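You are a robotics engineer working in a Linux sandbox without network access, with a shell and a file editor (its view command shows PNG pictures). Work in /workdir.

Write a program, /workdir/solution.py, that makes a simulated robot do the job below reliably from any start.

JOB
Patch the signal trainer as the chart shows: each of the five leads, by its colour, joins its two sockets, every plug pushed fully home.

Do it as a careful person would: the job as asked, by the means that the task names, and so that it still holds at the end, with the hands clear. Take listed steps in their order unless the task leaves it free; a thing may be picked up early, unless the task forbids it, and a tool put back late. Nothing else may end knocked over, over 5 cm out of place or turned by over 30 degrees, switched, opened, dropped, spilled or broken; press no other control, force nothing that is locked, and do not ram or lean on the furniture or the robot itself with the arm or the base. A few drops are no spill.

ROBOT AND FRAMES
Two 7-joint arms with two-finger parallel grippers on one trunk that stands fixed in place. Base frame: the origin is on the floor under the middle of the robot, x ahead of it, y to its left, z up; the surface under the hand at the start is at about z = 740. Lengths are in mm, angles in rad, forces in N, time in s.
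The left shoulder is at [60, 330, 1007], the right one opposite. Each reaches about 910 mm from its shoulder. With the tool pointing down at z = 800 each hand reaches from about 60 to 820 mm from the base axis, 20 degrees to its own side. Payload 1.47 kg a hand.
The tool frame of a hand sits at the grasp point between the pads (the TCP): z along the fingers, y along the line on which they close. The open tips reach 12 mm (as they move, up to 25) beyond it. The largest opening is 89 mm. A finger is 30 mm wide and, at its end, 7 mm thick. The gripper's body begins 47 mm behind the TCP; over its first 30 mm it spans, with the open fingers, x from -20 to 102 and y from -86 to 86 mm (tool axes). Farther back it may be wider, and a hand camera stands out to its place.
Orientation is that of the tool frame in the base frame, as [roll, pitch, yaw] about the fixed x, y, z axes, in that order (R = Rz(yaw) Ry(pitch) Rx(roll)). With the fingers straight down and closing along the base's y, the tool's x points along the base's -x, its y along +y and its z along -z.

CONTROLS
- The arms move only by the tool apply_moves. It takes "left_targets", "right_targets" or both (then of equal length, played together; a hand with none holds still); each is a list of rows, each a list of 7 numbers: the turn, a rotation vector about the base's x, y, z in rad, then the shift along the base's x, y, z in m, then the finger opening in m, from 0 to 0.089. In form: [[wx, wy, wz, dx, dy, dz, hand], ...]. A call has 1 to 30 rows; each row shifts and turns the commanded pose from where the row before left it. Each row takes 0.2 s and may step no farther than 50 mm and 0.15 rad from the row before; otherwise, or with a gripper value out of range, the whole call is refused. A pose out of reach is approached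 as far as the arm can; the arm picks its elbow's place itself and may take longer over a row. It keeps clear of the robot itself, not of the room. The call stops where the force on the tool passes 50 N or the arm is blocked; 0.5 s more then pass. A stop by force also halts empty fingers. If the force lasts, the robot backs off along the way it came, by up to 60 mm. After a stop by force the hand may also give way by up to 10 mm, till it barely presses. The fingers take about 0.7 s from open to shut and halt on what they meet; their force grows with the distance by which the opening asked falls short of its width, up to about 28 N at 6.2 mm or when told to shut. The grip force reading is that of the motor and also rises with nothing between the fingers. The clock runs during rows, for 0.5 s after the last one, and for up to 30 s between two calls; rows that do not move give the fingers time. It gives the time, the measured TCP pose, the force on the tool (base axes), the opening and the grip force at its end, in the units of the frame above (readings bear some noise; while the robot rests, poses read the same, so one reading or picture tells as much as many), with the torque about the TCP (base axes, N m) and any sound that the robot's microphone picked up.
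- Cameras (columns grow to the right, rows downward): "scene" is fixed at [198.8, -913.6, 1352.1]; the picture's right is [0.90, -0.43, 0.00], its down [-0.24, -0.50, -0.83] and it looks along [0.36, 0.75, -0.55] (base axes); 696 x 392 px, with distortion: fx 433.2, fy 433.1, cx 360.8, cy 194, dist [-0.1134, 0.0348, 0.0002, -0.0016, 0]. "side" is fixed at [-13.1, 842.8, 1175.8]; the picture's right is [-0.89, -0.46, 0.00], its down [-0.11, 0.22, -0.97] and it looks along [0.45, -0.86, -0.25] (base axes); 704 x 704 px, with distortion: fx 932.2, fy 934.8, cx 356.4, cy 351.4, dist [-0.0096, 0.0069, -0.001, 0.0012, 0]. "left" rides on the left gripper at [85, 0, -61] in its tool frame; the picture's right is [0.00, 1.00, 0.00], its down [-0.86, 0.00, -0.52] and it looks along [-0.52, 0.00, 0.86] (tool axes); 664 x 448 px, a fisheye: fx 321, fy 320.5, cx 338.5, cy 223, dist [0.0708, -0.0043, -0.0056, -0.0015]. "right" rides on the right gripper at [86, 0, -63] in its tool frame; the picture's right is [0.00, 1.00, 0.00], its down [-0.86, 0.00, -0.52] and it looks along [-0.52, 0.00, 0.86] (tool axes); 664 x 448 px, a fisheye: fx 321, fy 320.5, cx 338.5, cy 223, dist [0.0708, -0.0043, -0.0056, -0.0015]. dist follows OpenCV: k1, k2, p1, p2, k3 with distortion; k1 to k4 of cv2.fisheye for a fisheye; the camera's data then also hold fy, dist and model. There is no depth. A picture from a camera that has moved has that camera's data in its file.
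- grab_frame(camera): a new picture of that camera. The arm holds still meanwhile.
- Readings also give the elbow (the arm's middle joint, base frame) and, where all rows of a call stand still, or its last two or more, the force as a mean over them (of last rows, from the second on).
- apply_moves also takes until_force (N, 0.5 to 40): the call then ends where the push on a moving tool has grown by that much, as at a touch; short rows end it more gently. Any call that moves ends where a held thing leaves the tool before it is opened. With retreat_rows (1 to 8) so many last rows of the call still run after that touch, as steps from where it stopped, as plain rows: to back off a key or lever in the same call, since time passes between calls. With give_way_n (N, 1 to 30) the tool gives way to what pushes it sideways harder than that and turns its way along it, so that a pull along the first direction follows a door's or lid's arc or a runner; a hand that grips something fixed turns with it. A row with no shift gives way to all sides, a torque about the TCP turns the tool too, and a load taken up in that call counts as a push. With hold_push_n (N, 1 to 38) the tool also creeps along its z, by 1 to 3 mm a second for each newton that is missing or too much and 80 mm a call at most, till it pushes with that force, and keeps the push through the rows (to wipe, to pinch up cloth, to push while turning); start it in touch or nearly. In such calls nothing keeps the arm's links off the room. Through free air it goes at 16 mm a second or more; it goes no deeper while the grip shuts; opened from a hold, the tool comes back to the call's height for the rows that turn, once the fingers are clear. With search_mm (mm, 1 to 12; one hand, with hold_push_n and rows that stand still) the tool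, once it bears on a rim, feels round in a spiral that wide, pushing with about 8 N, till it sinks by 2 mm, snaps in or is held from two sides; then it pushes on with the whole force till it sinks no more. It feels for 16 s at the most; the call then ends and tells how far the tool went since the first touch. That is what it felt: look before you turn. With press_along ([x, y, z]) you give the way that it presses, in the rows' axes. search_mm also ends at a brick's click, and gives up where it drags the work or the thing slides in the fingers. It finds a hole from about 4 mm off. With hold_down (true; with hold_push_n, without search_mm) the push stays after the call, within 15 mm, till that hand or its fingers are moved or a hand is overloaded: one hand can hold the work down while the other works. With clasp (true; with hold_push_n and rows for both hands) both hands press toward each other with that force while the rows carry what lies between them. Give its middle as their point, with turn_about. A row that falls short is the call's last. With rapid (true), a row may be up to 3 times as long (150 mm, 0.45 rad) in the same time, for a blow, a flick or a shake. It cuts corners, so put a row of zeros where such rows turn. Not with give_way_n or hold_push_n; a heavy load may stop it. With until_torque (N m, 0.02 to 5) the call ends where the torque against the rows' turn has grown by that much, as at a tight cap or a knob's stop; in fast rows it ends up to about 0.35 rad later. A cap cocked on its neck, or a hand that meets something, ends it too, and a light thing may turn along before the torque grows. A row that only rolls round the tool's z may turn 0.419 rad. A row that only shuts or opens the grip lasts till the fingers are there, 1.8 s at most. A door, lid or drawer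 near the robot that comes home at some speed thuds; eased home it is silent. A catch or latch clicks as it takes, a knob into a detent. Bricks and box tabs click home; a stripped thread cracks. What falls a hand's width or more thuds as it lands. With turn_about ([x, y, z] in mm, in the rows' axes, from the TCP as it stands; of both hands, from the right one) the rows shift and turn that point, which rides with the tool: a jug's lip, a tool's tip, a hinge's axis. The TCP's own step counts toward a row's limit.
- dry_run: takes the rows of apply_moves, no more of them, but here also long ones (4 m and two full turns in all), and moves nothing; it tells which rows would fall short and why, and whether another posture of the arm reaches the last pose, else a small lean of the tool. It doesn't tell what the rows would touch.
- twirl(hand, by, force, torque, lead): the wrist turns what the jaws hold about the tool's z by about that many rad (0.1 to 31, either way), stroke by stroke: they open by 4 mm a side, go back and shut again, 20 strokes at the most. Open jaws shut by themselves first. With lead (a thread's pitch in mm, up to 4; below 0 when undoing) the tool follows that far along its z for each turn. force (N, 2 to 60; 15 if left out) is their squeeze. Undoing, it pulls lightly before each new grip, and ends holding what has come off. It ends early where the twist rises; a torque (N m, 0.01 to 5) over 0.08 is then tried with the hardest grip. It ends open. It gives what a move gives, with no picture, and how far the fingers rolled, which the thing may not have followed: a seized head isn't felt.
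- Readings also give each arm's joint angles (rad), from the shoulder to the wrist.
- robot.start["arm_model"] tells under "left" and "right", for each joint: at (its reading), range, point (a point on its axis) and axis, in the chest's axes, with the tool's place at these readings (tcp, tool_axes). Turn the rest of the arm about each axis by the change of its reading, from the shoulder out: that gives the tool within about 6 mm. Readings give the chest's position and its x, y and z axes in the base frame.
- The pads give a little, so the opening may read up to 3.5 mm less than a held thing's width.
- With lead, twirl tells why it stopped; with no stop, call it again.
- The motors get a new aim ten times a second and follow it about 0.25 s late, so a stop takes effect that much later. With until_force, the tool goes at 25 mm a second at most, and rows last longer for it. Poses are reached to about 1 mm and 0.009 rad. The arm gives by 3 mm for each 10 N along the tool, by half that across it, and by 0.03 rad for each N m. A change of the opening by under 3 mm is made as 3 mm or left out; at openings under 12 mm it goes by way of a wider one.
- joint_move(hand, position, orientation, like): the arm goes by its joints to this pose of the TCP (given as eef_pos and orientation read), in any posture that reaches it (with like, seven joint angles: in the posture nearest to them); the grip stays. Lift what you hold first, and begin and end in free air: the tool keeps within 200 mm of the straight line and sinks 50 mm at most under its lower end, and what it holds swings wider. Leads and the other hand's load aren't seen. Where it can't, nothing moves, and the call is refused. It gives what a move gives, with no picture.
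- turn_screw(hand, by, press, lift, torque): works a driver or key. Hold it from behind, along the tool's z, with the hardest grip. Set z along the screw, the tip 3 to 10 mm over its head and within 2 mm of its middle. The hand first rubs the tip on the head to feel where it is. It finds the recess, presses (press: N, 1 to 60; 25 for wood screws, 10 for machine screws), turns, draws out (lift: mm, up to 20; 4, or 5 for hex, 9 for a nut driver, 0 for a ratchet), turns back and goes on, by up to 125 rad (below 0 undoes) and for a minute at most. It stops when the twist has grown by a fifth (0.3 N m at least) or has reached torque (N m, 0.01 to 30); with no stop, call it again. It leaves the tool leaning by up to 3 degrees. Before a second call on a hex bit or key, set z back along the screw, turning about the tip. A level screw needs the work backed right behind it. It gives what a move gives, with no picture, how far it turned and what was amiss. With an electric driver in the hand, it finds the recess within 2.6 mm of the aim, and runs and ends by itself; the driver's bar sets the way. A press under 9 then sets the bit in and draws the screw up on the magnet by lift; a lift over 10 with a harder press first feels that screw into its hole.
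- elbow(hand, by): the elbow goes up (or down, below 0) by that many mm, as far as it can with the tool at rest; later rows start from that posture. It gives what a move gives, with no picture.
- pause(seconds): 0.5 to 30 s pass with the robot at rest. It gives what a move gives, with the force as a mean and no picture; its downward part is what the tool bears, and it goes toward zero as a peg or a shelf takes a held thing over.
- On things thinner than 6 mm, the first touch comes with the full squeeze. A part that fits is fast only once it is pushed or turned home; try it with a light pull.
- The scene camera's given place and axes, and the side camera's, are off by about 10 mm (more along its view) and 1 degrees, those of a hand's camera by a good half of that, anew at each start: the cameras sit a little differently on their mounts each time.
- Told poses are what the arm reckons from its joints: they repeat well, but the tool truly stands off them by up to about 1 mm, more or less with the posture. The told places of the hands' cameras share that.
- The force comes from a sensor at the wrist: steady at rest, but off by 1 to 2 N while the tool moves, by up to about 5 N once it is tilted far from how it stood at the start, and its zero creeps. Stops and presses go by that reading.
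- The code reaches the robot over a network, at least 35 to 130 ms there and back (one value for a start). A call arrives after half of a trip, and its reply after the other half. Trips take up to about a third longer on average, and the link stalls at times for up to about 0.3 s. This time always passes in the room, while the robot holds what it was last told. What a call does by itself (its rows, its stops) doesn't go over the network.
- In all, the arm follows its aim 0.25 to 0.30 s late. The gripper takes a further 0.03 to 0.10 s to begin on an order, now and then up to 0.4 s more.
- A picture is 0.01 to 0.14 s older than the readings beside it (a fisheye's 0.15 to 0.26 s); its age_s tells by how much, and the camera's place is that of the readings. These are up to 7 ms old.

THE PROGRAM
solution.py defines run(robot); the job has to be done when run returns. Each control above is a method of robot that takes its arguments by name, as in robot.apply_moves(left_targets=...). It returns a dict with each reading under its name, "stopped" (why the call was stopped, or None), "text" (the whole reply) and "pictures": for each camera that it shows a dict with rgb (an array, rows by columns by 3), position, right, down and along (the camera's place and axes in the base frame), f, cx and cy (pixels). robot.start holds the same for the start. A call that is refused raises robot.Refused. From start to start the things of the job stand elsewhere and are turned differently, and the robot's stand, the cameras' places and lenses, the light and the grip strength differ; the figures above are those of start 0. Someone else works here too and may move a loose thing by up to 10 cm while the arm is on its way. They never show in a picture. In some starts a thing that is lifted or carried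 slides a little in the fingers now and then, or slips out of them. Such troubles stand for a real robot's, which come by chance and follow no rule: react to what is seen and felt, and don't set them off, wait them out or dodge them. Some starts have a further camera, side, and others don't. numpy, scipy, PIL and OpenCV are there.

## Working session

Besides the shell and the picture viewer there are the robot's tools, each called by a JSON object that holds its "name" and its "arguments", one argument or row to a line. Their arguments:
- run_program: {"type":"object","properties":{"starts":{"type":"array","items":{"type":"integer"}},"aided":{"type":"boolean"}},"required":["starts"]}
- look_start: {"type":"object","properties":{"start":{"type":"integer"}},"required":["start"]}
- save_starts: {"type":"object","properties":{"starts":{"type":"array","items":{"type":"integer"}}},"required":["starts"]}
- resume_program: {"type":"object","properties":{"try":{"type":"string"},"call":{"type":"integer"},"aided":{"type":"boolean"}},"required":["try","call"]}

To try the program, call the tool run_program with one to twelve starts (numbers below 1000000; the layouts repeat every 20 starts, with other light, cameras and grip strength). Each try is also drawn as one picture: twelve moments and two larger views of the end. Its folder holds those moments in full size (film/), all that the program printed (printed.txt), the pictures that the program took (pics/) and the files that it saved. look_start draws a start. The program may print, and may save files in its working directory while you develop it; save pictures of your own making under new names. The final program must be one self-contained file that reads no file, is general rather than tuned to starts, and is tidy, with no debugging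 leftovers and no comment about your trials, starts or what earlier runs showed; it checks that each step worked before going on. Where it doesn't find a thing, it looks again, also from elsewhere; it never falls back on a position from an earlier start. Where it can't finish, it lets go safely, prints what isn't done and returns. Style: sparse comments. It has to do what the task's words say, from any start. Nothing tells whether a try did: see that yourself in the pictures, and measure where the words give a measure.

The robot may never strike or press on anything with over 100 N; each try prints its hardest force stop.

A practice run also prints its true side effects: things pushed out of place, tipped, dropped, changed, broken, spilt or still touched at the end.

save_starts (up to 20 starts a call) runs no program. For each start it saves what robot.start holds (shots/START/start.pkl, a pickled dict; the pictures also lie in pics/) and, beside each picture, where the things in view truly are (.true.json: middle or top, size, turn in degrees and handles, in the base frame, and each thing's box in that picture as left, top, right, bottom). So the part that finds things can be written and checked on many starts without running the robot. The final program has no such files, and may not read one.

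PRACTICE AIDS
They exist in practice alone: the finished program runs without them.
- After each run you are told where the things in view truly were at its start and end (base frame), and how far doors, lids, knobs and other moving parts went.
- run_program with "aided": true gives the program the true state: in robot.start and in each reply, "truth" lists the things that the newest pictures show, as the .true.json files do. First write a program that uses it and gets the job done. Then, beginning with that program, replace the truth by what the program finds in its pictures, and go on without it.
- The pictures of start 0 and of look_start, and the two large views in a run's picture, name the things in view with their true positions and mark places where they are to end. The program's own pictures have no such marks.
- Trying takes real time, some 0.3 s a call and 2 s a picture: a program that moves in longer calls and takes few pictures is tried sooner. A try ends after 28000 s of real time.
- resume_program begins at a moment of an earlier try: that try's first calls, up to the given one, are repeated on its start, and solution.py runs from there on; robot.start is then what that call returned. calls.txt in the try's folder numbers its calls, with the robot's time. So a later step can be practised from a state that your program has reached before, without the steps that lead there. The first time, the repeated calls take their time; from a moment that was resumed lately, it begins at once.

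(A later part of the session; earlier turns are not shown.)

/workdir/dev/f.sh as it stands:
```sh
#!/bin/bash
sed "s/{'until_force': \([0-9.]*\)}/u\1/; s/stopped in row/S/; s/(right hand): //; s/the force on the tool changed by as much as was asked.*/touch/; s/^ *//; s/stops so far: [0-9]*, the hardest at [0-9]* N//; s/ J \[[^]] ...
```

{"name": "run_program", "arguments": {
  "starts": [21019,21039,21059,21011,21031,21016,21018,21013,21005,21012]
}}

```text
start 21019: the program ran to its end; ended at 864 s after 417 calls; force stops 0; side effects: none; picture: runs/040_start21019/film.png
truly, at the start (base frame, mm): red patch lead middle [511.0, -122.0, 743.0]; red patch plug middle [516.0, 66.0, 747.0], turned -5.0 degrees; red patch plug middle [505.0, -310.0, 747.0], turned 178.0 degrees; blue patch lead middle [520.0, -265.0, 743.0]; blue patch plug middle [525.0, -77.0, 747.0], turned -173.0 degrees; blue patch plug middle [516.0, -453.0, 747.0], turned -10.0 degrees; yellow patch lead middle [373.0, -230.0, 743.0]; yellow patch plug middle [373.0, -42.0, 747.0], turned -19.0 degrees; yellow patch plug middle [373.0, -418.0, 747.0], turned -165.0 degrees; green patch lead middle [428.0, -221.0, 743.0]; green patch plug middle [430.0, -33.0, 747.0], turned 179.0 degrees; green patch plug middle [427.0, -409.0, 747.0], turned 5.0 degrees; white patch lead middle [321.0, -213.0, 743.0]; white patch plug middle [306.0, -26.0, 747.0], turned 9.0 degrees; white patch plug middle [334.0, -401.0, 747.0], turned 178.0 degrees; brass thumb nut middle [369.0, 68.0, 747.0], turned -90.0 degrees
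truly, at the end (base frame, mm): red patch lead middle [477.0, -163.0, 767.0]; red patch plug middle [550.0, -47.0, 786.0], turned 91.0 degrees; red patch plug middle [577.0, -256.0, 786.0], turned -160.0 degrees; blue patch lead middle [503.0, -186.0, 762.0]; blue patch plug middle [555.0, -82.0, 786.0], turned -83.0 degrees; blue patch plug middle [581.0, -290.0, 786.0], turned 100.0 degrees; yellow patch lead middle [465.0, -182.0, 765.0]; yellow patch plug middle [564.0, -151.0, 786.0], turned 63.0 degrees; yellow patch plug middle [568.0, -186.0, 786.0], turned 126.0 degrees; green patch lead middle [483.0, -284.0, 764.0]; green patch plug middle [573.0, -221.0, 786.0], turned -28.0 degrees; green patch plug middle [586.0, -325.0, 786.0], turned -154.0 degrees; white patch lead middle [492.0, -388.0, 765.0]; white patch plug middle [591.0, -360.0, 786.0], turned -156.0 degrees; white patch plug middle [595.0, -395.0, 786.0], turned 115.0 degrees; signal trainer middle [635.0, -195.0, 795.0], turned -83.0 degrees
10 [3, 3, 2, 2, 2]

start 21039: the program ran to its end; ended at 802 s after 413 calls; force stops 0; side effects: none; picture: runs/040_start21039/film.png
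truly, at the start (base frame, mm): red patch lead middle [511.0, -122.0, 743.0]; red patch plug middle [516.0, 66.0, 747.0], turned -5.0 degrees; red patch plug middle [505.0, -310.0, 747.0], turned 178.0 degrees; blue patch lead middle [520.0, -265.0, 743.0]; blue patch plug middle [525.0, -77.0, 747.0], turned -173.0 degrees; blue patch plug middle [516.0, -453.0, 747.0], turned -10.0 degrees; yellow patch lead middle [373.0, -230.0, 743.0]; yellow patch plug middle [373.0, -42.0, 747.0], turned -19.0 degrees; yellow patch plug middle [373.0, -418.0, 747.0], turned -165.0 degrees; green patch lead middle [428.0, -221.0, 743.0]; green patch plug middle [430.0, -33.0, 747.0], turned 179.0 degrees; green patch plug middle [427.0, -409.0, 747.0], turned 5.0 degrees; white patch lead middle [321.0, -213.0, 743.0]; white patch plug middle [306.0, -26.0, 747.0], turned 9.0 degrees; white patch plug middle [334.0, -401.0, 747.0], turned 178.0 degrees; brass thumb nut middle [369.0, 68.0, 747.0], turned -90.0 degrees
truly, at the end (base frame, mm): red patch lead middle [478.0, -162.0, 765.0]; red patch plug middle [550.0, -47.0, 786.0], turned 77.0 degrees; red patch plug middle [577.0, -256.0, 786.0], turned 129.0 degrees; blue patch lead middle [487.0, -198.0, 761.0]; blue patch plug middle [554.0, -82.0, 786.0], turned -83.0 degrees; blue patch plug middle [581.0, -290.0, 786.0], turned -87.0 degrees; yellow patch lead middle [465.0, -183.0, 765.0]; yellow patch plug middle [563.0, -151.0, 786.0], turned 74.0 degrees; yellow patch plug middle [568.0, -186.0, 786.0], turned -159.0 degrees; green patch lead middle [482.0, -284.0, 763.0]; green patch plug middle [572.0, -221.0, 786.0], turned 12.0 degrees; green patch plug middle [586.0, -325.0, 786.0], turned 158.0 degrees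; white patch lead middle [491.0, -388.0, 765.0]; white patch plug middle [590.0, -360.0, 786.0], turned -133.0 degrees; white patch plug middle [594.0, -395.0, 786.0], turned -137.0 degrees; signal trainer middle [635.0, -195.0, 795.0], turned -83.0 degrees
10 [3, 3, 2, 2, 2]

start 21059: the program ran to its end; ended at 996 s after 521 calls; force stops 0; side effects: none; picture: runs/040_start21059/film.png
truly, at the start (base frame, mm): red patch lead middle [511.0, -122.0, 743.0]; red patch plug middle [516.0, 66.0, 747.0], turned -5.0 degrees; red patch plug middle [505.0, -310.0, 747.0], turned 178.0 degrees; blue patch lead middle [520.0, -265.0, 743.0]; blue patch plug middle [525.0, -77.0, 747.0], turned -173.0 degrees; blue patch plug middle [516.0, -453.0, 747.0], turned -10.0 degrees; yellow patch lead middle [373.0, -230.0, 743.0]; yellow patch plug middle [373.0, -42.0, 747.0], turned -19.0 degrees; yellow patch plug middle [373.0, -418.0, 747.0], turned -165.0 degrees; green patch lead middle [428.0, -221.0, 743.0]; green patch plug middle [430.0, -33.0, 747.0], turned 179.0 degrees; green patch plug middle [427.0, -409.0, 747.0], turned 5.0 degrees; white patch lead middle [321.0, -213.0, 743.0]; white patch plug middle [306.0, -26.0, 747.0], turned 9.0 degrees; white patch plug middle [334.0, -401.0, 747.0], turned 178.0 degrees; brass thumb nut middle [369.0, 68.0, 747.0], turned -90.0 degrees
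truly, at the end (base frame, mm): red patch lead middle [481.0, -155.0, 766.0]; red patch plug middle [556.0, -45.0, 786.0], turned 91.0 degrees; red patch plug middle [579.0, -253.0, 786.0], turned 101.0 degrees; blue patch lead middle [540.0, -157.0, 756.0]; blue patch plug middle [548.0, -81.0, 763.0], turned -70.0 degrees; blue patch plug middle [583.0, -288.0, 786.0], turned 99.0 degrees; yellow patch lead middle [469.0, -178.0, 765.0]; yellow patch plug middle [568.0, -149.0, 786.0], turned -33.0 degrees; yellow patch plug middle [571.0, -184.0, 786.0], turned 121.0 degrees; green patch lead middle [484.0, -280.0, 764.0]; green patch plug middle [575.0, -219.0, 786.0], turned 21.0 degrees; green patch plug middle [587.0, -323.0, 786.0], turned 157.0 degrees; white patch lead middle [491.0, -384.0, 765.0]; white patch plug middle [591.0, -358.0, 786.0], turned 9.0 degrees; white patch plug middle [594.0, -393.0, 786.0], turned 130.0 degrees; signal trainer middle [638.0, -194.0, 795.0], turned -84.0 degrees
9 [2, 7, 2, 2, 2]

start 21011: the program ran to its end; ended at 915 s after 456 calls; force stops 0; side effects: none; picture: runs/040_start21011/film.png
truly, at the start (base frame, mm): red patch lead middle [619.0, -186.0, 743.0]; red patch plug middle [633.0, 1.0, 747.0], turned -7.0 degrees; red patch plug middle [604.0, -373.0, 747.0], turned 175.0 degrees; blue patch lead middle [571.0, -203.0, 743.0]; blue patch plug middle [586.0, -16.0, 747.0], turned -176.0 degrees; blue patch plug middle [555.0, -390.0, 747.0], turned -13.0 degrees; yellow patch lead middle [467.0, -226.0, 743.0]; yellow patch plug middle [467.0, -38.0, 747.0], turned 3.0 degrees; yellow patch plug middle [467.0, -414.0, 747.0], turned 174.0 degrees; green patch lead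 middle [519.0, -221.0, 743.0]; green patch plug middle [526.0, -34.0, 747.0], turned 177.0 degrees; green patch plug middle [513.0, -409.0, 747.0], turned 3.0 degrees; white patch lead middle [404.0, -189.0, 743.0]; white patch plug middle [406.0, -1.0, 747.0], turned 4.0 degrees; white patch plug middle [400.0, -377.0, 747.0], turned 173.0 degrees; brass thumb nut middle [469.0, 68.0, 747.0], turned -90.0 degrees
truly, at the end (base frame, mm): red patch lead middle [621.0, -115.0, 771.0]; red patch plug middle [679.0, -33.0, 786.0], turned 28.0 degrees; red patch plug middle [664.0, -243.0, 786.0], turned 99.0 degrees; blue patch lead middle [627.0, -154.0, 764.0]; blue patch plug middle [677.0, -68.0, 786.0], turned -91.0 degrees; blue patch plug middle [662.0, -277.0, 786.0], turned 89.0 degrees; yellow patch lead middle [570.0, -146.0, 764.0]; yellow patch plug middle [672.0, -138.0, 786.0], turned -49.0 degrees; yellow patch plug middle [669.0, -173.0, 786.0], turned -152.0 degrees; green patch lead middle [592.0, -220.0, 765.0]; green patch plug middle [667.0, -208.0, 786.0], turned -64.0 degrees; green patch plug middle [659.0, -312.0, 786.0], turned 93.0 degrees; white patch lead middle [554.0, -355.0, 765.0]; white patch plug middle [657.0, -347.0, 786.0], turned -74.0 degrees; white patch plug middle [654.0, -382.0, 786.0], turned 131.0 degrees; signal trainer middle [733.0, -195.0, 795.0], turned -94.0 degrees
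10 [6, 2, 2, 2, 2]

start 21031: the program ran to its end; ended at 814 s after 410 calls; force stops 0; side effects: none; picture: runs/040_start21031/film.png
truly, at the start (base frame, mm): red patch lead middle [619.0, -186.0, 743.0]; red patch plug middle [633.0, 2.0, 747.0], turned -7.0 degrees; red patch plug middle [604.0, -373.0, 747.0], turned 175.0 degrees; blue patch lead middle [571.0, -203.0, 743.0]; blue patch plug middle [586.0, -16.0, 747.0], turned -176.0 degrees; blue patch plug middle [555.0, -390.0, 747.0], turned -13.0 degrees; yellow patch lead middle [467.0, -226.0, 743.0]; yellow patch plug middle [467.0, -38.0, 747.0], turned 3.0 degrees; yellow patch plug middle [467.0, -414.0, 747.0], turned 174.0 degrees; green patch lead middle [519.0, -221.0, 743.0]; green patch plug middle [526.0, -33.0, 747.0], turned 177.0 degrees; green patch plug middle [513.0, -409.0, 747.0], turned 3.0 degrees; white patch lead middle [404.0, -189.0, 743.0]; white patch plug middle [406.0, -1.0, 747.0], turned 4.0 degrees; white patch plug middle [400.0, -377.0, 747.0], turned 173.0 degrees; brass thumb nut middle [469.0, 68.0, 747.0], turned -90.0 degrees
truly, at the end (base frame, mm): red patch lead middle [588.0, -131.0, 762.0]; red patch plug middle [680.0, -33.0, 786.0], turned 42.0 degrees; red patch plug middle [664.0, -242.0, 786.0], turned 157.0 degrees; blue patch lead middle [586.0, -166.0, 764.0]; blue patch plug middle [677.0, -68.0, 786.0], turned -42.0 degrees; blue patch plug middle [662.0, -277.0, 786.0], turned -132.0 degrees; yellow patch lead middle [569.0, -147.0, 768.0]; yellow patch plug middle [672.0, -137.0, 786.0], turned 3.0 degrees; yellow patch plug middle [669.0, -172.0, 786.0], turned 91.0 degrees; green patch lead middle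 [585.0, -223.0, 770.0]; green patch plug middle [667.0, -207.0, 786.0], turned 9.0 degrees; green patch plug middle [659.0, -312.0, 786.0], turned 101.0 degrees; white patch lead middle [554.0, -354.0, 765.0]; white patch plug middle [657.0, -347.0, 786.0], turned 165.0 degrees; white patch plug middle [654.0, -382.0, 786.0], turned 122.0 degrees; signal trainer middle [733.0, -195.0, 795.0], turned -94.0 degrees
10 [4, 2, 2, 2, 2]

start 21016: the program ran to its end; ended at 709 s after 367 calls; force stops 0; side effects: none; picture: runs/040_start21016/film.png
truly, at the start (base frame, mm): red patch lead middle [567.0, -284.0, 743.0]; red patch plug middle [598.0, -99.0, 747.0], turned -25.0 degrees; red patch plug middle [538.0, -470.0, 747.0], turned 179.0 degrees; blue patch lead middle [585.0, -362.0, 743.0]; blue patch plug middle [641.0, -184.0, 747.0], turned 84.0 degrees; blue patch plug middle [555.0, -548.0, 747.0], turned 40.0 degrees; yellow patch lead middle [423.0, -330.0, 743.0]; yellow patch plug middle [423.0, -142.0, 747.0], turned -19.0 degrees; yellow patch plug middle [423.0, -518.0, 747.0], turned -165.0 degrees; green patch lead middle [485.0, -317.0, 743.0]; green patch plug middle [500.0, -130.0, 747.0], turned 175.0 degrees; green patch plug middle [471.0, -505.0, 747.0], turned 1.0 degrees; white patch lead middle [381.0, -327.0, 743.0]; white patch plug middle [385.0, -139.0, 747.0], turned 3.0 degrees; white patch plug middle [375.0, -515.0, 747.0], turned 172.0 degrees; brass thumb nut middle [419.0, -32.0, 747.0], turned -90.0 degrees
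truly, at the end (base frame, mm): red patch lead middle [593.0, -280.0, 763.0]; red patch plug middle [645.0, -199.0, 786.0], turned -88.0 degrees; red patch plug middle [634.0, -409.0, 786.0], turned 91.0 degrees; blue patch lead middle [590.0, -323.0, 764.0]; blue patch plug middle [643.0, -234.0, 786.0], turned -90.0 degrees; blue patch plug middle [632.0, -444.0, 786.0], turned 90.0 degrees; yellow patch lead middle [537.0, -317.0, 765.0]; yellow patch plug middle [639.0, -304.0, 786.0], turned 53.0 degrees; yellow patch plug middle [638.0, -339.0, 786.0], turned -168.0 degrees; green patch lead middle [535.0, -420.0, 763.0]; green patch plug middle [636.0, -374.0, 786.0], turned 37.0 degrees; green patch plug middle [630.0, -479.0, 786.0], turned -140.0 degrees; white patch lead middle [525.0, -523.0, 765.0]; white patch plug middle [628.0, -514.0, 786.0], turned 177.0 degrees; white patch plug middle [626.0, -549.0, 786.0], turned -124.0 degrees; signal trainer middle [702.0, -360.0, 795.0], turned -93.0 degrees
10 [2, 3, 2, 2, 2]

start 21018: the program ran to its end; ended at 880 s after 442 calls; force stops 0; side effects: none; picture: runs/040_start21018/film.png
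truly, at the start (base frame, mm): red patch lead middle [503.0, -264.0, 743.0]; red patch plug middle [507.0, -76.0, 747.0], turned -4.0 degrees; red patch plug middle [499.0, -452.0, 747.0], turned 178.0 degrees; blue patch lead middle [545.0, -169.0, 743.0]; blue patch plug middle [528.0, 19.0, 747.0], turned -166.0 degrees; blue patch plug middle [563.0, -356.0, 747.0], turned -3.0 degrees; yellow patch lead middle [458.0, -203.0, 743.0]; yellow patch plug middle [450.0, -15.0, 747.0], turned 6.0 degrees; yellow patch plug middle [466.0, -391.0, 747.0], turned 176.0 degrees; green patch lead middle [423.0, -226.0, 743.0]; green patch plug middle [416.0, -39.0, 747.0], turned -179.0 degrees; green patch plug middle [430.0, -414.0, 747.0], turned 8.0 degrees; white patch lead middle [321.0, -223.0, 743.0]; white patch plug middle [326.0, -35.0, 747.0], turned 3.0 degrees; white patch plug middle [315.0, -411.0, 747.0], turned 172.0 degrees; brass thumb nut middle [369.0, 68.0, 747.0], turned -90.0 degrees
truly, at the end (base frame, mm): red patch lead middle [501.0, -159.0, 764.0]; red patch plug middle [581.0, -48.0, 786.0], turned -147.0 degrees; red patch plug middle [591.0, -258.0, 786.0], turned 99.0 degrees; blue patch lead middle [502.0, -191.0, 761.0]; blue patch plug middle [583.0, -83.0, 786.0], turned -87.0 degrees; blue patch plug middle [592.0, -293.0, 786.0], turned 101.0 degrees; yellow patch lead middle [502.0, -176.0, 763.0]; yellow patch plug middle [586.0, -153.0, 786.0], turned -88.0 degrees; yellow patch plug middle [587.0, -188.0, 786.0], turned 95.0 degrees; green patch lead middle [494.0, -280.0, 763.0]; green patch plug middle [589.0, -223.0, 786.0], turned 25.0 degrees; green patch plug middle [594.0, -328.0, 786.0], turned 120.0 degrees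; white patch lead middle [494.0, -383.0, 765.0]; white patch plug middle [596.0, -363.0, 786.0], turned -34.0 degrees; white patch plug middle [597.0, -398.0, 786.0], turned 109.0 degrees; signal trainer middle [653.0, -203.0, 795.0], turned -87.0 degrees
10 [2, 5, 2, 2, 2]

start 21013: the program ran to its end; ended at 863 s after 433 calls; force stops 0; side effects: none; picture: runs/040_start21013/film.png
truly, at the start (base frame, mm): red patch lead middle [505.0, -269.0, 744.0]; red patch plug middle [561.0, -93.0, 747.0], turned -39.0 degrees; red patch plug middle [491.0, -455.0, 747.0], turned 173.0 degrees; blue patch lead middle [468.0, -172.0, 744.0]; blue patch plug middle [506.0, 12.0, 747.0], turned -161.0 degrees; blue patch plug middle [451.0, -359.0, 747.0], turned 32.0 degrees; yellow patch lead middle [373.0, -230.0, 743.0]; yellow patch plug middle [373.0, -42.0, 747.0], turned -19.0 degrees; yellow patch plug middle [373.0, -418.0, 747.0], turned -165.0 degrees; green patch lead middle [495.0, -175.0, 743.0]; green patch plug middle [468.0, 8.0, 747.0], turned -142.0 degrees; green patch plug middle [528.0, -359.0, 747.0], turned -13.0 degrees; white patch lead middle [305.0, -164.0, 743.0]; white patch plug middle [304.0, 24.0, 747.0], turned 5.0 degrees; white patch plug middle [305.0, -352.0, 747.0], turned 174.0 degrees; signal trainer middle [628.0, -200.0, 795.0], turned -91.0 degrees
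truly, at the end (base frame, mm): red patch lead middle [535.0, -129.0, 767.0]; red patch plug middle [565.0, -42.0, 786.0], turned -89.0 degrees; red patch plug middle [563.0, -251.0, 786.0], turned 95.0 degrees; blue patch lead middle [520.0, -166.0, 760.0]; blue patch plug middle [565.0, -76.0, 786.0], turned -90.0 degrees; blue patch plug middle [563.0, -287.0, 786.0], turned -127.0 degrees; yellow patch lead middle [463.0, -164.0, 765.0]; yellow patch plug middle [564.0, -147.0, 786.0], turned -98.0 degrees; yellow patch plug middle [564.0, -182.0, 786.0], turned 112.0 degrees; green patch lead middle [495.0, -233.0, 760.0]; green patch plug middle [563.0, -217.0, 786.0], turned 76.0 degrees; green patch plug middle [563.0, -321.0, 786.0], turned -107.0 degrees; white patch lead middle [459.0, -374.0, 766.0]; white patch plug middle [562.0, -356.0, 786.0], turned -90.0 degrees; white patch plug middle [562.0, -392.0, 786.0], turned 133.0 degrees; signal trainer middle [629.0, -200.0, 795.0], turned -91.0 degrees
10 [3, 2, 2, 3, 2]

start 21005: the program ran to its end; ended at 797 s after 407 calls; force stops 0; side effects: none; picture: runs/040_start21005/film.png
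truly, at the start (base frame, mm): red patch lead middle [554.0, -148.0, 743.0]; red patch plug middle [583.0, 38.0, 747.0], turned 65.0 degrees; red patch plug middle [541.0, -335.0, 747.0], turned 128.0 degrees; blue patch lead middle [524.0, -264.0, 743.0]; blue patch plug middle [553.0, -78.0, 747.0], turned 143.0 degrees; blue patch plug middle [497.0, -450.0, 747.0], turned 64.0 degrees; yellow patch lead middle [373.0, -230.0, 743.0]; yellow patch plug middle [373.0, -42.0, 747.0], turned -19.0 degrees; yellow patch plug middle [373.0, -418.0, 747.0], turned -165.0 degrees; green patch lead middle [410.0, -222.0, 743.0]; green patch plug middle [405.0, -35.0, 747.0], turned -179.0 degrees; green patch plug middle [416.0, -410.0, 747.0], turned 7.0 degrees; white patch lead middle [314.0, -180.0, 743.0]; white patch plug middle [300.0, 7.0, 747.0], turned 9.0 degrees; white patch plug middle [328.0, -368.0, 747.0], turned 178.0 degrees; brass thumb nut middle [369.0, 68.0, 747.0], turned -90.0 degrees
truly, at the end (base frame, mm): red patch lead middle [529.0, -146.0, 763.0]; red patch plug middle [614.0, -43.0, 786.0], turned -4.0 degrees; red patch plug middle [615.0, -253.0, 786.0], turned -104.0 degrees; blue patch lead middle [543.0, -177.0, 761.0]; blue patch plug middle [614.0, -78.0, 786.0], turned -90.0 degrees; blue patch plug middle [615.0, -288.0, 786.0], turned 93.0 degrees; yellow patch lead middle [516.0, -151.0, 769.0]; yellow patch plug middle [614.0, -148.0, 786.0], turned -87.0 degrees; yellow patch plug middle [614.0, -183.0, 786.0], turned -152.0 degrees; green patch lead middle [537.0, -239.0, 769.0]; green patch plug middle [614.0, -218.0, 786.0], turned 89.0 degrees; green patch plug middle [615.0, -323.0, 786.0], turned 126.0 degrees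; white patch lead middle [513.0, -374.0, 765.0]; white patch plug middle [615.0, -358.0, 786.0], turned -129.0 degrees; white patch plug middle [615.0, -393.0, 786.0], turned 147.0 degrees; signal trainer middle [680.0, -200.0, 795.0], turned -90.0 degrees
10 [3, 2, 2, 2, 2]

start 21012: the program ran to its end; ended at 770 s after 395 calls; force stops 0; side effects: none; picture: runs/040_start21012/film.png
truly, at the start (base frame, mm): red patch lead middle [580.0, -268.0, 743.0]; red patch plug middle [580.0, -80.0, 747.0], turned -3.0 degrees; red patch plug middle [581.0, -456.0, 747.0], turned 180.0 degrees; blue patch lead middle [485.0, -219.0, 743.0]; blue patch plug middle [468.0, -32.0, 747.0], turned -166.0 degrees; blue patch plug middle [501.0, -406.0, 747.0], turned -3.0 degrees; yellow patch lead middle [369.0, -208.0, 743.0]; yellow patch plug middle [369.0, -20.0, 747.0], turned 3.0 degrees; yellow patch plug middle [369.0, -396.0, 747.0], turned 174.0 degrees; green patch lead middle [415.0, -216.0, 743.0]; green patch plug middle [412.0, -28.0, 747.0], turned -180.0 degrees; green patch plug middle [419.0, -404.0, 747.0], turned 6.0 degrees; white patch lead middle [332.0, -204.0, 743.0]; white patch plug middle [335.0, -16.0, 747.0], turned 4.0 degrees; white patch plug middle [328.0, -392.0, 747.0], turned 173.0 degrees; brass thumb nut middle [369.0, 68.0, 747.0], turned -90.0 degrees
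truly, at the end (base frame, mm): red patch lead middle [520.0, -200.0, 763.0]; red patch plug middle [602.0, -93.0, 786.0], turned -51.0 degrees; red patch plug middle [607.0, -303.0, 786.0], turned -121.0 degrees; blue patch lead middle [563.0, -218.0, 765.0]; blue patch plug middle [603.0, -128.0, 786.0], turned -85.0 degrees; blue patch plug middle [608.0, -338.0, 786.0], turned 96.0 degrees; yellow patch lead middle [510.0, -202.0, 765.0]; yellow patch plug middle [605.0, -198.0, 786.0], turned 89.0 degrees; yellow patch plug middle [606.0, -233.0, 786.0], turned -161.0 degrees; green patch lead middle [510.0, -321.0, 763.0]; green patch plug middle [606.0, -268.0, 786.0], turned 71.0 degrees; green patch plug middle [609.0, -373.0, 786.0], turned 109.0 degrees; white patch lead middle [508.0, -425.0, 765.0]; white patch plug middle [610.0, -408.0, 786.0], turned 27.0 degrees; white patch plug middle [610.0, -443.0, 786.0], turned -99.0 degrees; signal trainer middle [671.0, -249.0, 795.0], turned -89.0 degrees
10 [4, 2, 2, 2, 2]
```

```bash
cd /workdir; grep -nE "^ *(> patch_one  blue|< take|< free_spot|> drag|> haul|< line_up|< enter|< push_home|< find_droop = \[ )|left the tool|first touch" runs/040_start21059/log.txt | dev/f.sh 140 | awk '/patch_one/{n++} n>=2' | head -64; grep -h "find_droop" runs/040_*/log.txt | tr -s ' ' | sort | uniq -c
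```

```text
149: > patch_one  blue[514.8 -71.3 747. ]@70/0.92 2
163:   < take = True Grip(sq=False,turn=0,lean=16,w=22,z=770.1,held=[-1.9 -0.  23.7]) 
167:     < free_spot = blue[451.2   8.7 747. ]@-50/0.00  
190: > patch_one  blue[512.2 -66.7 747. ]@94/0.66 2
204:   < take = True Grip(sq=False,turn=0,lean=16,w=22,z=770.1,held=[-1.6  0.  28.8]) 
208:     < free_spot = blue[ 480.8 -122.7  747. ]@65/0.00  
223: > patch_one  blue[ 484.7 -104.   747. ]@76/0.66 2
236:   < take = True Grip(sq=True,turn=0,lean=4,w=24,z=769.8,held=[-8.   0.  21.9]) 
254:     < line_up = True  
257:       #150 t317 r n3 [529.8 -84.8 799.1] F [-8.3 -0.3  0.5] w 14.3 {'hold_push_n': 9, 'search_mm': 5} the right tool went since the fir
258:     < enter = True  
283:     < push_home = None False 
297:       < take = False Grip(sq=True,turn=0,lean=4,w=24.0,z=805.6,held=[-7.5  0.  20.3]) 
335:   < take = True Grip(sq=True,turn=0,lean=6,w=20,z=768.0,held=[-8.1 -0.  22. ]) 
352:     < line_up = True  
355:     < enter = True  
364:     < push_home = None True 
404:   < take = True Grip(sq=True,turn=0,lean=4,w=24,z=767.3,held=[-7.1  0.  20.3]) 
421:     < line_up = True  
424:     < enter = True  
436:     < push_home = None True 
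477:   < take = True Grip(sq=True,turn=0,lean=4,w=24,z=767.3,held=[-7.6  0.  20.3]) 
492:     < line_up = True  
495:     < enter = True  
504:     < push_home = None True 
545:   < take = True Grip(sq=True,turn=0,lean=4,w=24,z=767.3,held=[-7.6  0.  21.4]) 
562:     < line_up = True  
565:       #335 t675 r n3 [ 553.7 -185.7  808. ] F [-6.2  0.1  2. ] w 14.3 {'hold_push_n': 9, 'search_mm': 5} the right tool went since the 
566:     < enter = True  
577:     < push_home = None True 
617:   < take = True Grip(sq=True,turn=0,lean=4,w=24,z=767.3,held=[-8.3 -0.  20.8]) 
634:     < line_up = True  
637:     < enter = True  
649:     < push_home = None True 
689:   < take = True Grip(sq=True,turn=0,lean=4,w=24,z=767.3,held=[-8.4  0.  21.4]) 
706:     < line_up = True  
709:     < enter = True  
719:     < push_home = None True 
760:   < take = True Grip(sq=True,turn=0,lean=4,w=24,z=767.3,held=[-7.7  0.  20.7]) 
775:     < line_up = True  
778:     < enter = True  
789:     < push_home = None True 
815: > haul_in  blue[ 580.2 -288.   786. ]@6/0.00
816:   > drag  [] 90 
857: > haul_in  blue[ 579.8 -288.4  786. ]@7/0.00
858:   > drag  [] 90 
899: > haul_in  blue[ 579.9 -288.2  786. ]@6/0.00
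900:   > drag  [] 90 
    100  < find_droop = [0.00, 0.00] 
```

```bash
cd /workdir; sed -n '164,189p;205,257p' runs/040_start21059/log.txt | grep -vE "plan =|track_panel|^ *> (take|aim)" | dev/f.sh 120; sed -n 257p runs/040_start21059/log.txt | cut -c130-330; sed -n '279,284p' runs/040_start21059/log.txt | dev/f.sh 100
```

```text
#94 t173 r n2 [489.9 -70.4 829.4] F [-0.3  0.4 -0.1] w 15.7 u6 
#95 t176 r n2 [ 494.6 -104.   885. ] F [-0.6  0.6  0. ] w 15.7 u6 
> set_down  Grip(sq=False,turn=0,lean=16,w=22,z=770.1,held=[-1.9 -0.  23.7])
< free_spot = blue[451.2   8.7 747. ]@-50/0.00  
#96 t178 r n1 [ 494.6 -103.8  884.9] F [-0.5  0.5 -0.1] w 15.7 u6 
#97 t184 r n30 [460.6 -20.4 883.5] F [ 0.6 -4.  -1.2] w 15.7 u6 S 27 touch
#98 t185 r n2 [462.7 -32.3 880.2] F [-0.4  0.3  0.2] w 15.7 u6 
#99 t186 r n10 [459.8 -22.6 880.6] F [ 0.8 -3.  -0.8] w 15.7 u6 S 4 touch
#100 t188 r n2 [463.6 -35.  877.8] F [-0.6  0.1  0. ] w 15.7 u6 
#101 t190 r n7 [459.1 -23.5 878.8] F [ 0.6 -3.2 -0.9] w 15.7 u6 S 3 touch
#102 t191 r n2 [461.3 -35.2 875.6] F [-0.5  0.1  0.2] w 15.7 u6 
#103 t198 r n30 [474.1 -70.1 884.1] F [-0.6  0.5 -0.2] w 15.7 u6 
#104 t198 r n1 [474.  -70.1 884. ] F [-0.6  0.5 -0.1] w 15.7 u6 
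#105 t203 r n3 [500.5 -71.6 794.5] F [-0.4  0.5  0.1] w 15.7 u6 
#106 t205 r n10 [507.1 -72.7 770.7] F [-0.6  0.1  0.8] w 15.7 u2.5 
< set_down = None  
#107 t207 r n3 [507.1 -72.8 769.8] F [-0.6  0.5  0.5] w 24.0  
#108 t212 r n4 [473.4 -68.6 885. ] F [-0.5  0.7  0. ] w 24.0 u6 
< patch_one = None  
> survey 
#109 t215 r n11 [ 455.1 -218.2 1040.1] F [-0.3  0.5  0.7] w 24.0  
#110 PIC 21 survey
#111 t218 r n0 [ 455.2 -217.3 1039.6] F [-0.2  0.5  0.3] w 24.0 {'hand': 'right'} 
< survey = None [white[304.6 -27.7 747. ]@95/0.98, white[ 333.8 -399.4  747. ]@-85/0.98, green[ 427.7 -405.8  747. ]@-90
< choose = [blue[512.2 -66.7 747. ]@94/0.66, 2]  
#120 t237 r n2 [489.3 -76.4 828.7] F [-0.6  0.7  0.4] w 13.5 u6 
#121 t240 r n2 [ 493.7 -110.3  884.6] F [-0.4  0.5  0.1] w 13.5 u6 
> set_down  Grip(sq=False,turn=0,lean=16,w=22,z=770.1,held=[-1.6  0.  28.8])
< free_spot = blue[ 480.8 -122.7  747. ]@65/0.00  
#122 t241 r n1 [ 494.8 -110.4  885.4] F [-0.3  0.5  0.1] w 13.5 u6 
#123 t243 r n8 [ 479.1 -125.5  885. ] F [-0.3  0.6  0.1] w 13.5 u6 
#124 t247 r n3 [ 478.4 -128.   791.2] F [-0.3  0.7  0.3] w 13.5 u6 
#125 t250 r n10 [ 478.9 -126.3  776.5] F [-0.4  0.4 -0.2] w 13.5 u2.5 S 8 touch
< set_down = None  
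#126 t251 r n3 [ 478.8 -126.3  776.5] F [-0.5  0.4 -0.1] w 24.3  
#127 t256 r n3 [ 475.2 -133.9  885.1] F [-0.2  0.5  0.1] w 24.3 u6 
< patch_one = None  
> survey 
#128 t258 r n10 [ 455.5 -219.4 1039.8] F [-0.5  0.4  0.6] w 24.3  
#129 PIC 23 survey
< survey = None [white[305.3 -27.2 747. ]@95/0.97, white[ 334.2 -399.3  747. ]@-85/0.95, green[ 428.  -405.7  747. ]@-91
< choose = [blue[ 484.7 -104.   747. ]@76/0.66, 2]  
> patch_one  blue[ 484.7 -104.   747. ]@76/0.66 2
#130 t262 r n11 [ 480.4 -121.1  885.4] F [-0.1  0.7  0.2] w 24.3  
#131 PIC 24 aim
< aim = [blue[ 485.3 -104.   747. ]@75/0.60, Grip(sq=True,turn=0,lean=4,w=24,z=769.8,held=None)]  
#132 t264 r n3 [ 481.5 -121.1  885.7] F [-0.4  0.8  0.2] w 24.3  
#133 t268 r n4 [ 481.5 -114.6  785. ] F [-0.4  0.8  0.2] w 24.3 u6 
#134 t269 r n1 [ 483.2 -113.7  786.6] F [-0.5  0.2  0. ] w 24.3 u6 
#135 t271 r n8 [ 483.6 -113.3  769.2] F [-0.1  0.2  1.3] w 24.3 u2.5 
#136 t273 r n3 [ 483.5 -113.3  769.4] F [-0.6  0.3  0.9] w 16.5  
< take = True Grip(sq=True,turn=0,lean=4,w=24,z=769.8,held=[-8.   0.  21.9]) 
#137 t276 r n2 [ 482.  -116.6  829.3] F [-0.6  0.6 -0.5] w 16.5 u6 
#138 t279 r n2 [ 486.8 -149.2  886. ] F [-0.4  0.6  0.3] w 16.5 u6 
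> insert  Grip(sq=True,turn=0,lean=4,w=24,z=769.8,held=[-8.   0.  21.9]) 2
> line_up  Grip(sq=True,turn=0,lean=4,w=24,z=769.8,held=[-8.   0.  21.9]) 2
#139 t286 r n30 [498.7 -98.2 885.3] F [-0.6  0.3  0. ] w 14.9 u6 
#140 t288 r n9 [502.  -86.1 885.1] F [-0.5  0.6  0.2] w 14.9 u6 
#141 PIC 25 line_up
#142 t292 r n5 [502.5 -88.  807.5] F [-0.3  0.8 -0.1] w 14.3 u6 
#143 PIC 26 line_up
< find_droop = [0.00, 0.00]  
#144 t294 r n4 [518.5 -87.1 806.8] F [-0.7  0.6 -0.1] w 14.3 u6 
#145 PIC 27 line_up
#146 t296 r n2 [522.3 -86.4 807.3] F [-0.9  0.3 -0.1] w 14.3  
#147 t297 r n2 [521.1 -86.1 807. ] F [-0.7  0.4 -0.2] w 14.3  
#148 t298 r n2 [522.5 -86.5 807.1] F [-0.5  0.7 -0.3] w 14.3  
< line_up = True  
> enter  Grip(sq=True,turn=0,lean=4,w=24,z=769.8,held=[-8.   0.  21.9])
#149 t300 r n8 [525.6 -85.2 806.7] F [-0.9  0.5 -0.4] w 14.3 u7 S 7 touch
#150 t317 r n3 [529.8 -84.8 799.1] F [-8.3 -0.3  0.5] w 14.3 {'hold_push_n': 9, 'search_mm': 5} the right tool went sinc
ht tool went since the first touch: [4.3, 0.1, -6.9]
#170 t357 r n7 [546.8 -81.8 785.2] F [-13.1   1.3  -6. ] w 14.3  
#171 t359 r n7 [548.3 -81.1 785.2] F [-13.1   0.6  -4.5] w 14.3  
#172 t361 r n7 [549.1 -81.  785.4] F [-11.    0.8  -3.6] w 14.3  
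#173 t362 r n2 [548.2 -81.3 787. ] F [ -0.7   4.3 -13.8] w 14.3  
< push_home = None False 
#174 t364 r n3 [548.4 -81.2 787. ] F [-0.3  0.5 -0.1] w 24.3  
```

```bash
cd /workdir; python3 dev/lg.py 4 0.9 150,10,510,350 040_start21059:22,24,26,28,21,23,29,$(grep "PIC.*survey" runs/040_start21059/log.txt | tail -1 | awk '{print $3}')
```

```text
(no output)
```

View /workdir/view/a.png

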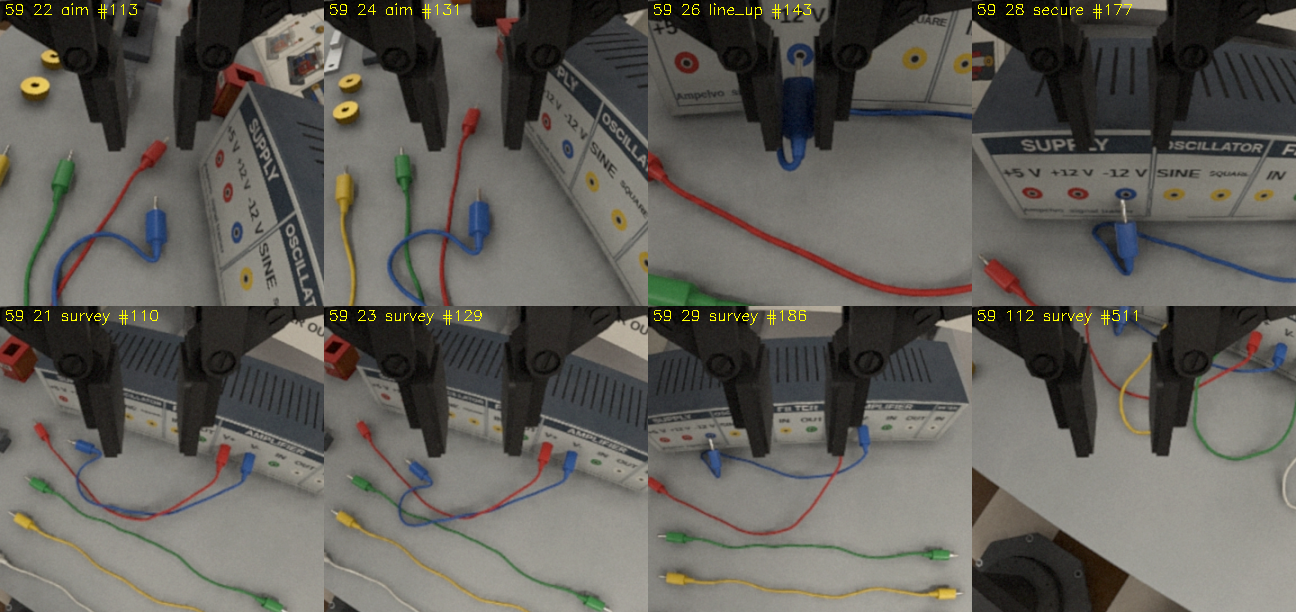

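```bash
cd /workdir; cat > solution.py <<'EOF'
import numpy as np
inward = np.array([np.cos(0.125), np.sin(0.125), 0])
def run(robot):
    p0 = np.array(robot.start['right_eef_pos']); sign = 1 if p0[2] < 805 else -1
    for i in range(10):
        r = robot.apply_moves(right_targets=[[0,0,0,0,0,sign*0.002,0]]+[[0,0,0,0,0,0,0]]*3, hold_push_n=12, press_along=inward.tolist())
        d = np.array(r['right_eef_pos']) - p0
        print(i, round(d @ inward,1), round(d[2],1), np.round(r.get('right_mean force', r['right_wrist_force']),1), r['right_ft_torque'], r['right_grip_width'], r['stopped'], 'snap' in r['text'])
EOF
```

```text
(no output)
```

{"name": "resume_program", "arguments": {
  "try": "040_start21059",
  "call": 150
}}

```text
start 21059: the program ran to its end; ended at 331 s after 10 calls; force stops 0; side effects: blue patch a is still touched; picture: runs/041_start21059/film.png
truly, at the start (base frame, mm): red patch lead middle [511.0, -122.0, 743.0]; red patch plug middle [516.0, 66.0, 747.0], turned -5.0 degrees; red patch plug middle [505.0, -310.0, 747.0], turned 178.0 degrees; blue patch lead middle [520.0, -265.0, 743.0]; blue patch plug middle [525.0, -77.0, 747.0], turned -173.0 degrees; blue patch plug middle [516.0, -453.0, 747.0], turned -10.0 degrees; yellow patch lead middle [373.0, -230.0, 743.0]; yellow patch plug middle [373.0, -42.0, 747.0], turned -19.0 degrees; yellow patch plug middle [373.0, -418.0, 747.0], turned -165.0 degrees; green patch lead middle [428.0, -221.0, 743.0]; green patch plug middle [430.0, -33.0, 747.0], turned 179.0 degrees; green patch plug middle [427.0, -409.0, 747.0], turned 5.0 degrees; white patch lead middle [321.0, -213.0, 743.0]; white patch plug middle [306.0, -26.0, 747.0], turned 9.0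 degrees; white patch plug middle [334.0, -401.0, 747.0], turned 178.0 degrees; brass thumb nut middle [369.0, 68.0, 747.0], turned -90.0 degrees
truly, at the end (base frame, mm): red patch lead middle [477.0, -152.0, 756.0]; red patch plug middle [507.0, 16.0, 747.0], turned -18.0 degrees; red patch plug middle [576.0, -256.0, 786.0], turned 106.0 degrees; blue patch lead middle [543.0, -161.0, 765.0]; blue patch plug middle [549.0, -83.0, 786.0], turned -83.0 degrees; blue patch plug middle [581.0, -290.0, 786.0], turned 113.0 degrees; yellow patch lead middle [373.0, -230.0, 743.0]; yellow patch plug middle [373.0, -42.0, 747.0], turned -19.0 degrees; yellow patch plug middle [373.0, -418.0, 747.0], turned -165.0 degrees; green patch lead middle [428.0, -221.0, 743.0]; green patch plug middle [430.0, -33.0, 747.0], turned 176.0 degrees; green patch plug middle [427.0, -409.0, 747.0], turned 8.0 degrees; white patch lead middle [321.0, -213.0, 743.0]; white patch plug middle [306.0, -26.0, 747.0], turned 9.0 degrees; white patch plug middle [334.0, -401.0, 747.0], turned 178.0 degrees; signal trainer middle [634.0, -195.0, 795.0], turned -83.0 degrees
0 0.1 0.2 [-11.1  -3.4   1.8] [-0.12, 0.1, -0.1] 14.3 None False
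1 0.2 0.5 [-10.9  -2.7  -1.4] [-0.13, 0.21, -0.1] 14.3 None False
2 0.3 0.5 [-11.   -2.6  -2.9] [-0.14, 0.26, -0.07] 14.3 None False
3 0.7 0.8 [-11.3  -1.9  -5.7] [-0.13, 0.35, -0.08] 14.3 None False
4 0.8 1.0 [-10.6  -1.2  -9.3] [-0.12, 0.49, -0.04] 14.3 None False
5 1.1 1.7 [-11.2  -0.6 -11.8] [-0.14, 0.55, 0.0] 14.3 None False
6 1.3 3.9 [-11.   -0.8 -12.1] [-0.11, 0.54, 0.0] 14.3 None False
7 3.8 6.6 [-10.2   0.  -11. ] [-0.08, 0.48, 0.01] 14.3 None False
8 8.5 8.6 [ -8.7  -0.4 -10.4] [-0.09, 0.44, -0.02] 14.3 None False
9 9.0 9.6 [-10.8  -1.2 -10.9] [-0.07, 0.52, -0.02] 14.3 None False
```

{"name": "resume_program", "arguments": {
  "try": "035_start20019",
  "call": 118
}}

```text
start 20019: the program ran to its end; ended at 257 s after 10 calls; force stops 0; side effects: blue patch a is still touched; picture: runs/042_start20019/film.png
truly, at the start (base frame, mm): red patch lead middle [511.0, -122.0, 743.0]; red patch plug middle [516.0, 66.0, 747.0], turned -5.0 degrees; red patch plug middle [505.0, -310.0, 747.0], turned 178.0 degrees; blue patch lead middle [520.0, -265.0, 743.0]; blue patch plug middle [525.0, -77.0, 747.0], turned -173.0 degrees; blue patch plug middle [516.0, -453.0, 747.0], turned -10.0 degrees; yellow patch lead middle [373.0, -230.0, 743.0]; yellow patch plug middle [373.0, -42.0, 747.0], turned -19.0 degrees; yellow patch plug middle [373.0, -418.0, 747.0], turned -165.0 degrees; green patch lead middle [428.0, -221.0, 743.0]; green patch plug middle [430.0, -33.0, 747.0], turned 179.0 degrees; green patch plug middle [427.0, -409.0, 747.0], turned 5.0 degrees; white patch lead middle [320.0, -213.0, 743.0]; white patch plug middle [306.0, -26.0, 747.0], turned 9.0 degrees; white patch plug middle [334.0, -401.0, 747.0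], turned 178.0 degrees; brass thumb nut middle [369.0, 68.0, 747.0], turned -90.0 degrees
truly, at the end (base frame, mm): red patch lead middle [478.0, -155.0, 754.0]; red patch plug middle [507.0, 14.0, 747.0], turned -19.0 degrees; red patch plug middle [576.0, -256.0, 786.0], turned -132.0 degrees; blue patch lead middle [502.0, -175.0, 766.0]; blue patch plug middle [554.0, -82.0, 786.0], turned 159.0 degrees; blue patch plug middle [581.0, -290.0, 786.0], turned -95.0 degrees; yellow patch lead middle [373.0, -230.0, 743.0]; yellow patch plug middle [373.0, -42.0, 747.0], turned -19.0 degrees; yellow patch plug middle [373.0, -418.0, 747.0], turned -165.0 degrees; green patch lead middle [428.0, -221.0, 743.0]; green patch plug middle [430.0, -33.0, 747.0], turned 178.0 degrees; green patch plug middle [427.0, -409.0, 747.0], turned 6.0 degrees; white patch lead middle [320.0, -213.0, 743.0]; white patch plug middle [306.0, -26.0, 747.0], turned 9.0 degrees; white patch plug middle [334.0, -401.0, 747.0], turned 178.0 degrees; signal trainer middle [634.0, -196.0, 795.0], turned -83.0 degrees
0 0.1 0.1 [-12.8  -6.4   7.5] [-0.07, 0.0, -0.12] 17.3 None False
1 0.0 0.0 [-12.   -6.9  10.4] [-0.11, -0.01, -0.16] 17.3 None False
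2 -0.1 -0.2 [-11.6  -6.9  13.1] [-0.06, -0.13, -0.16] 17.3 None False
3 -0.1 -0.5 [-12.1  -7.8  16.4] [-0.12, -0.19, -0.2] 17.3 None False
4 1.7 -8.4 [-6.7 -3.4  6.6] [0.05, -0.06, -0.08] 14.4 None False
5 2.0 -8.9 [-11.4  -5.8   9. ] [0.03, -0.14, -0.13] 14.4 None False
6 3.8 -9.8 [-10.3  -5.3   9.3] [-0.01, -0.2, -0.13] 14.4 None False
7 7.6 -10.8 [-8.1 -4.3 10.6] [0.03, -0.26, -0.12] 14.4 None False
8 10.7 -11.4 [-8.9 -5.4 12.7] [0.02, -0.3, -0.13] 14.4 None False
9 13.5 -12.1 [-8.2 -5.7 14.8] [-0.02, -0.3, -0.12] 14.4 None True
```

```bash
cd /workdir; ls; ls dev; wc -l dev/head.py dev/body.py dev/main.py; cp dev/main.py solution.py; cat dev/build.sh; cat dev/f.sh
```

```text
__pycache__
dev
pics
runs
shots
solution.py
start0
view
R.pkl
__pycache__
ba0.py
body.py
body_022.py
body_025.py
body_028.py
body_029.py
body_030.py
body_035.py
build.sh
cams0.pkl
chk.py
core.py
det.py
e1.py
e2.py
e3.py
e4.py
exp1.py
f.sh
final_032.py
final_040.py
fp.py
geo.py
hand.pkl
head.py
head_022.py
head_025.py
head_028.py
head_029.py
head_030.py
head_035.py
ih0.py
ih1.py
ih2.py
ih3.py
ins.py
jumps.py
lab.py
lb.py
lg.py
lv.sh
m.py
main.py
main_028.py
main_030.py
main_v1.py
meas.py
meas2.py
mk4.py
mont.py
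off.py
panel0.py
panels.pkl
pr.py
pr2.py
pr3.py
push.py
reg.py
row.py
show.py
sum.py
t1.py
t2.py
t3.py
t_drag.py
t_hand.py
t_hand2.py
t_hand3.py
t_hand4.py
t_pinch.py
t_pr.py
t_pr2.py
t_short.py
t_tr.py
t_wind.py
tail.py
tr.py
truth.py
v1.py
x4.py
x5.py
x6.py
x7.py
x8.py
x_droop.py
xb.py
   496 dev/head.py
   605 dev/body.py
  1101 dev/main.py
  2202 total
#!/bin/bash
# build.sh [experiment.py]
cd /workdir; cat dev/head.py dev/body.py > dev/main.py; cat dev/main.py dev/tail.py $1 > solution.py; python3 -m py_compile solution.py
#!/bin/bash
sed "s/{'until_force': \([0-9.]*\)}/u\1/; s/stopped in row/S/; s/(right hand): //; s/the force on the tool changed by as much as was asked.*/touch/; s/^ *//; s/stops so far: [0-9]*, the hardest at [0-9]* N//; s/ J \[[^]]*\]//" | cut -c1-${1:-150}
```

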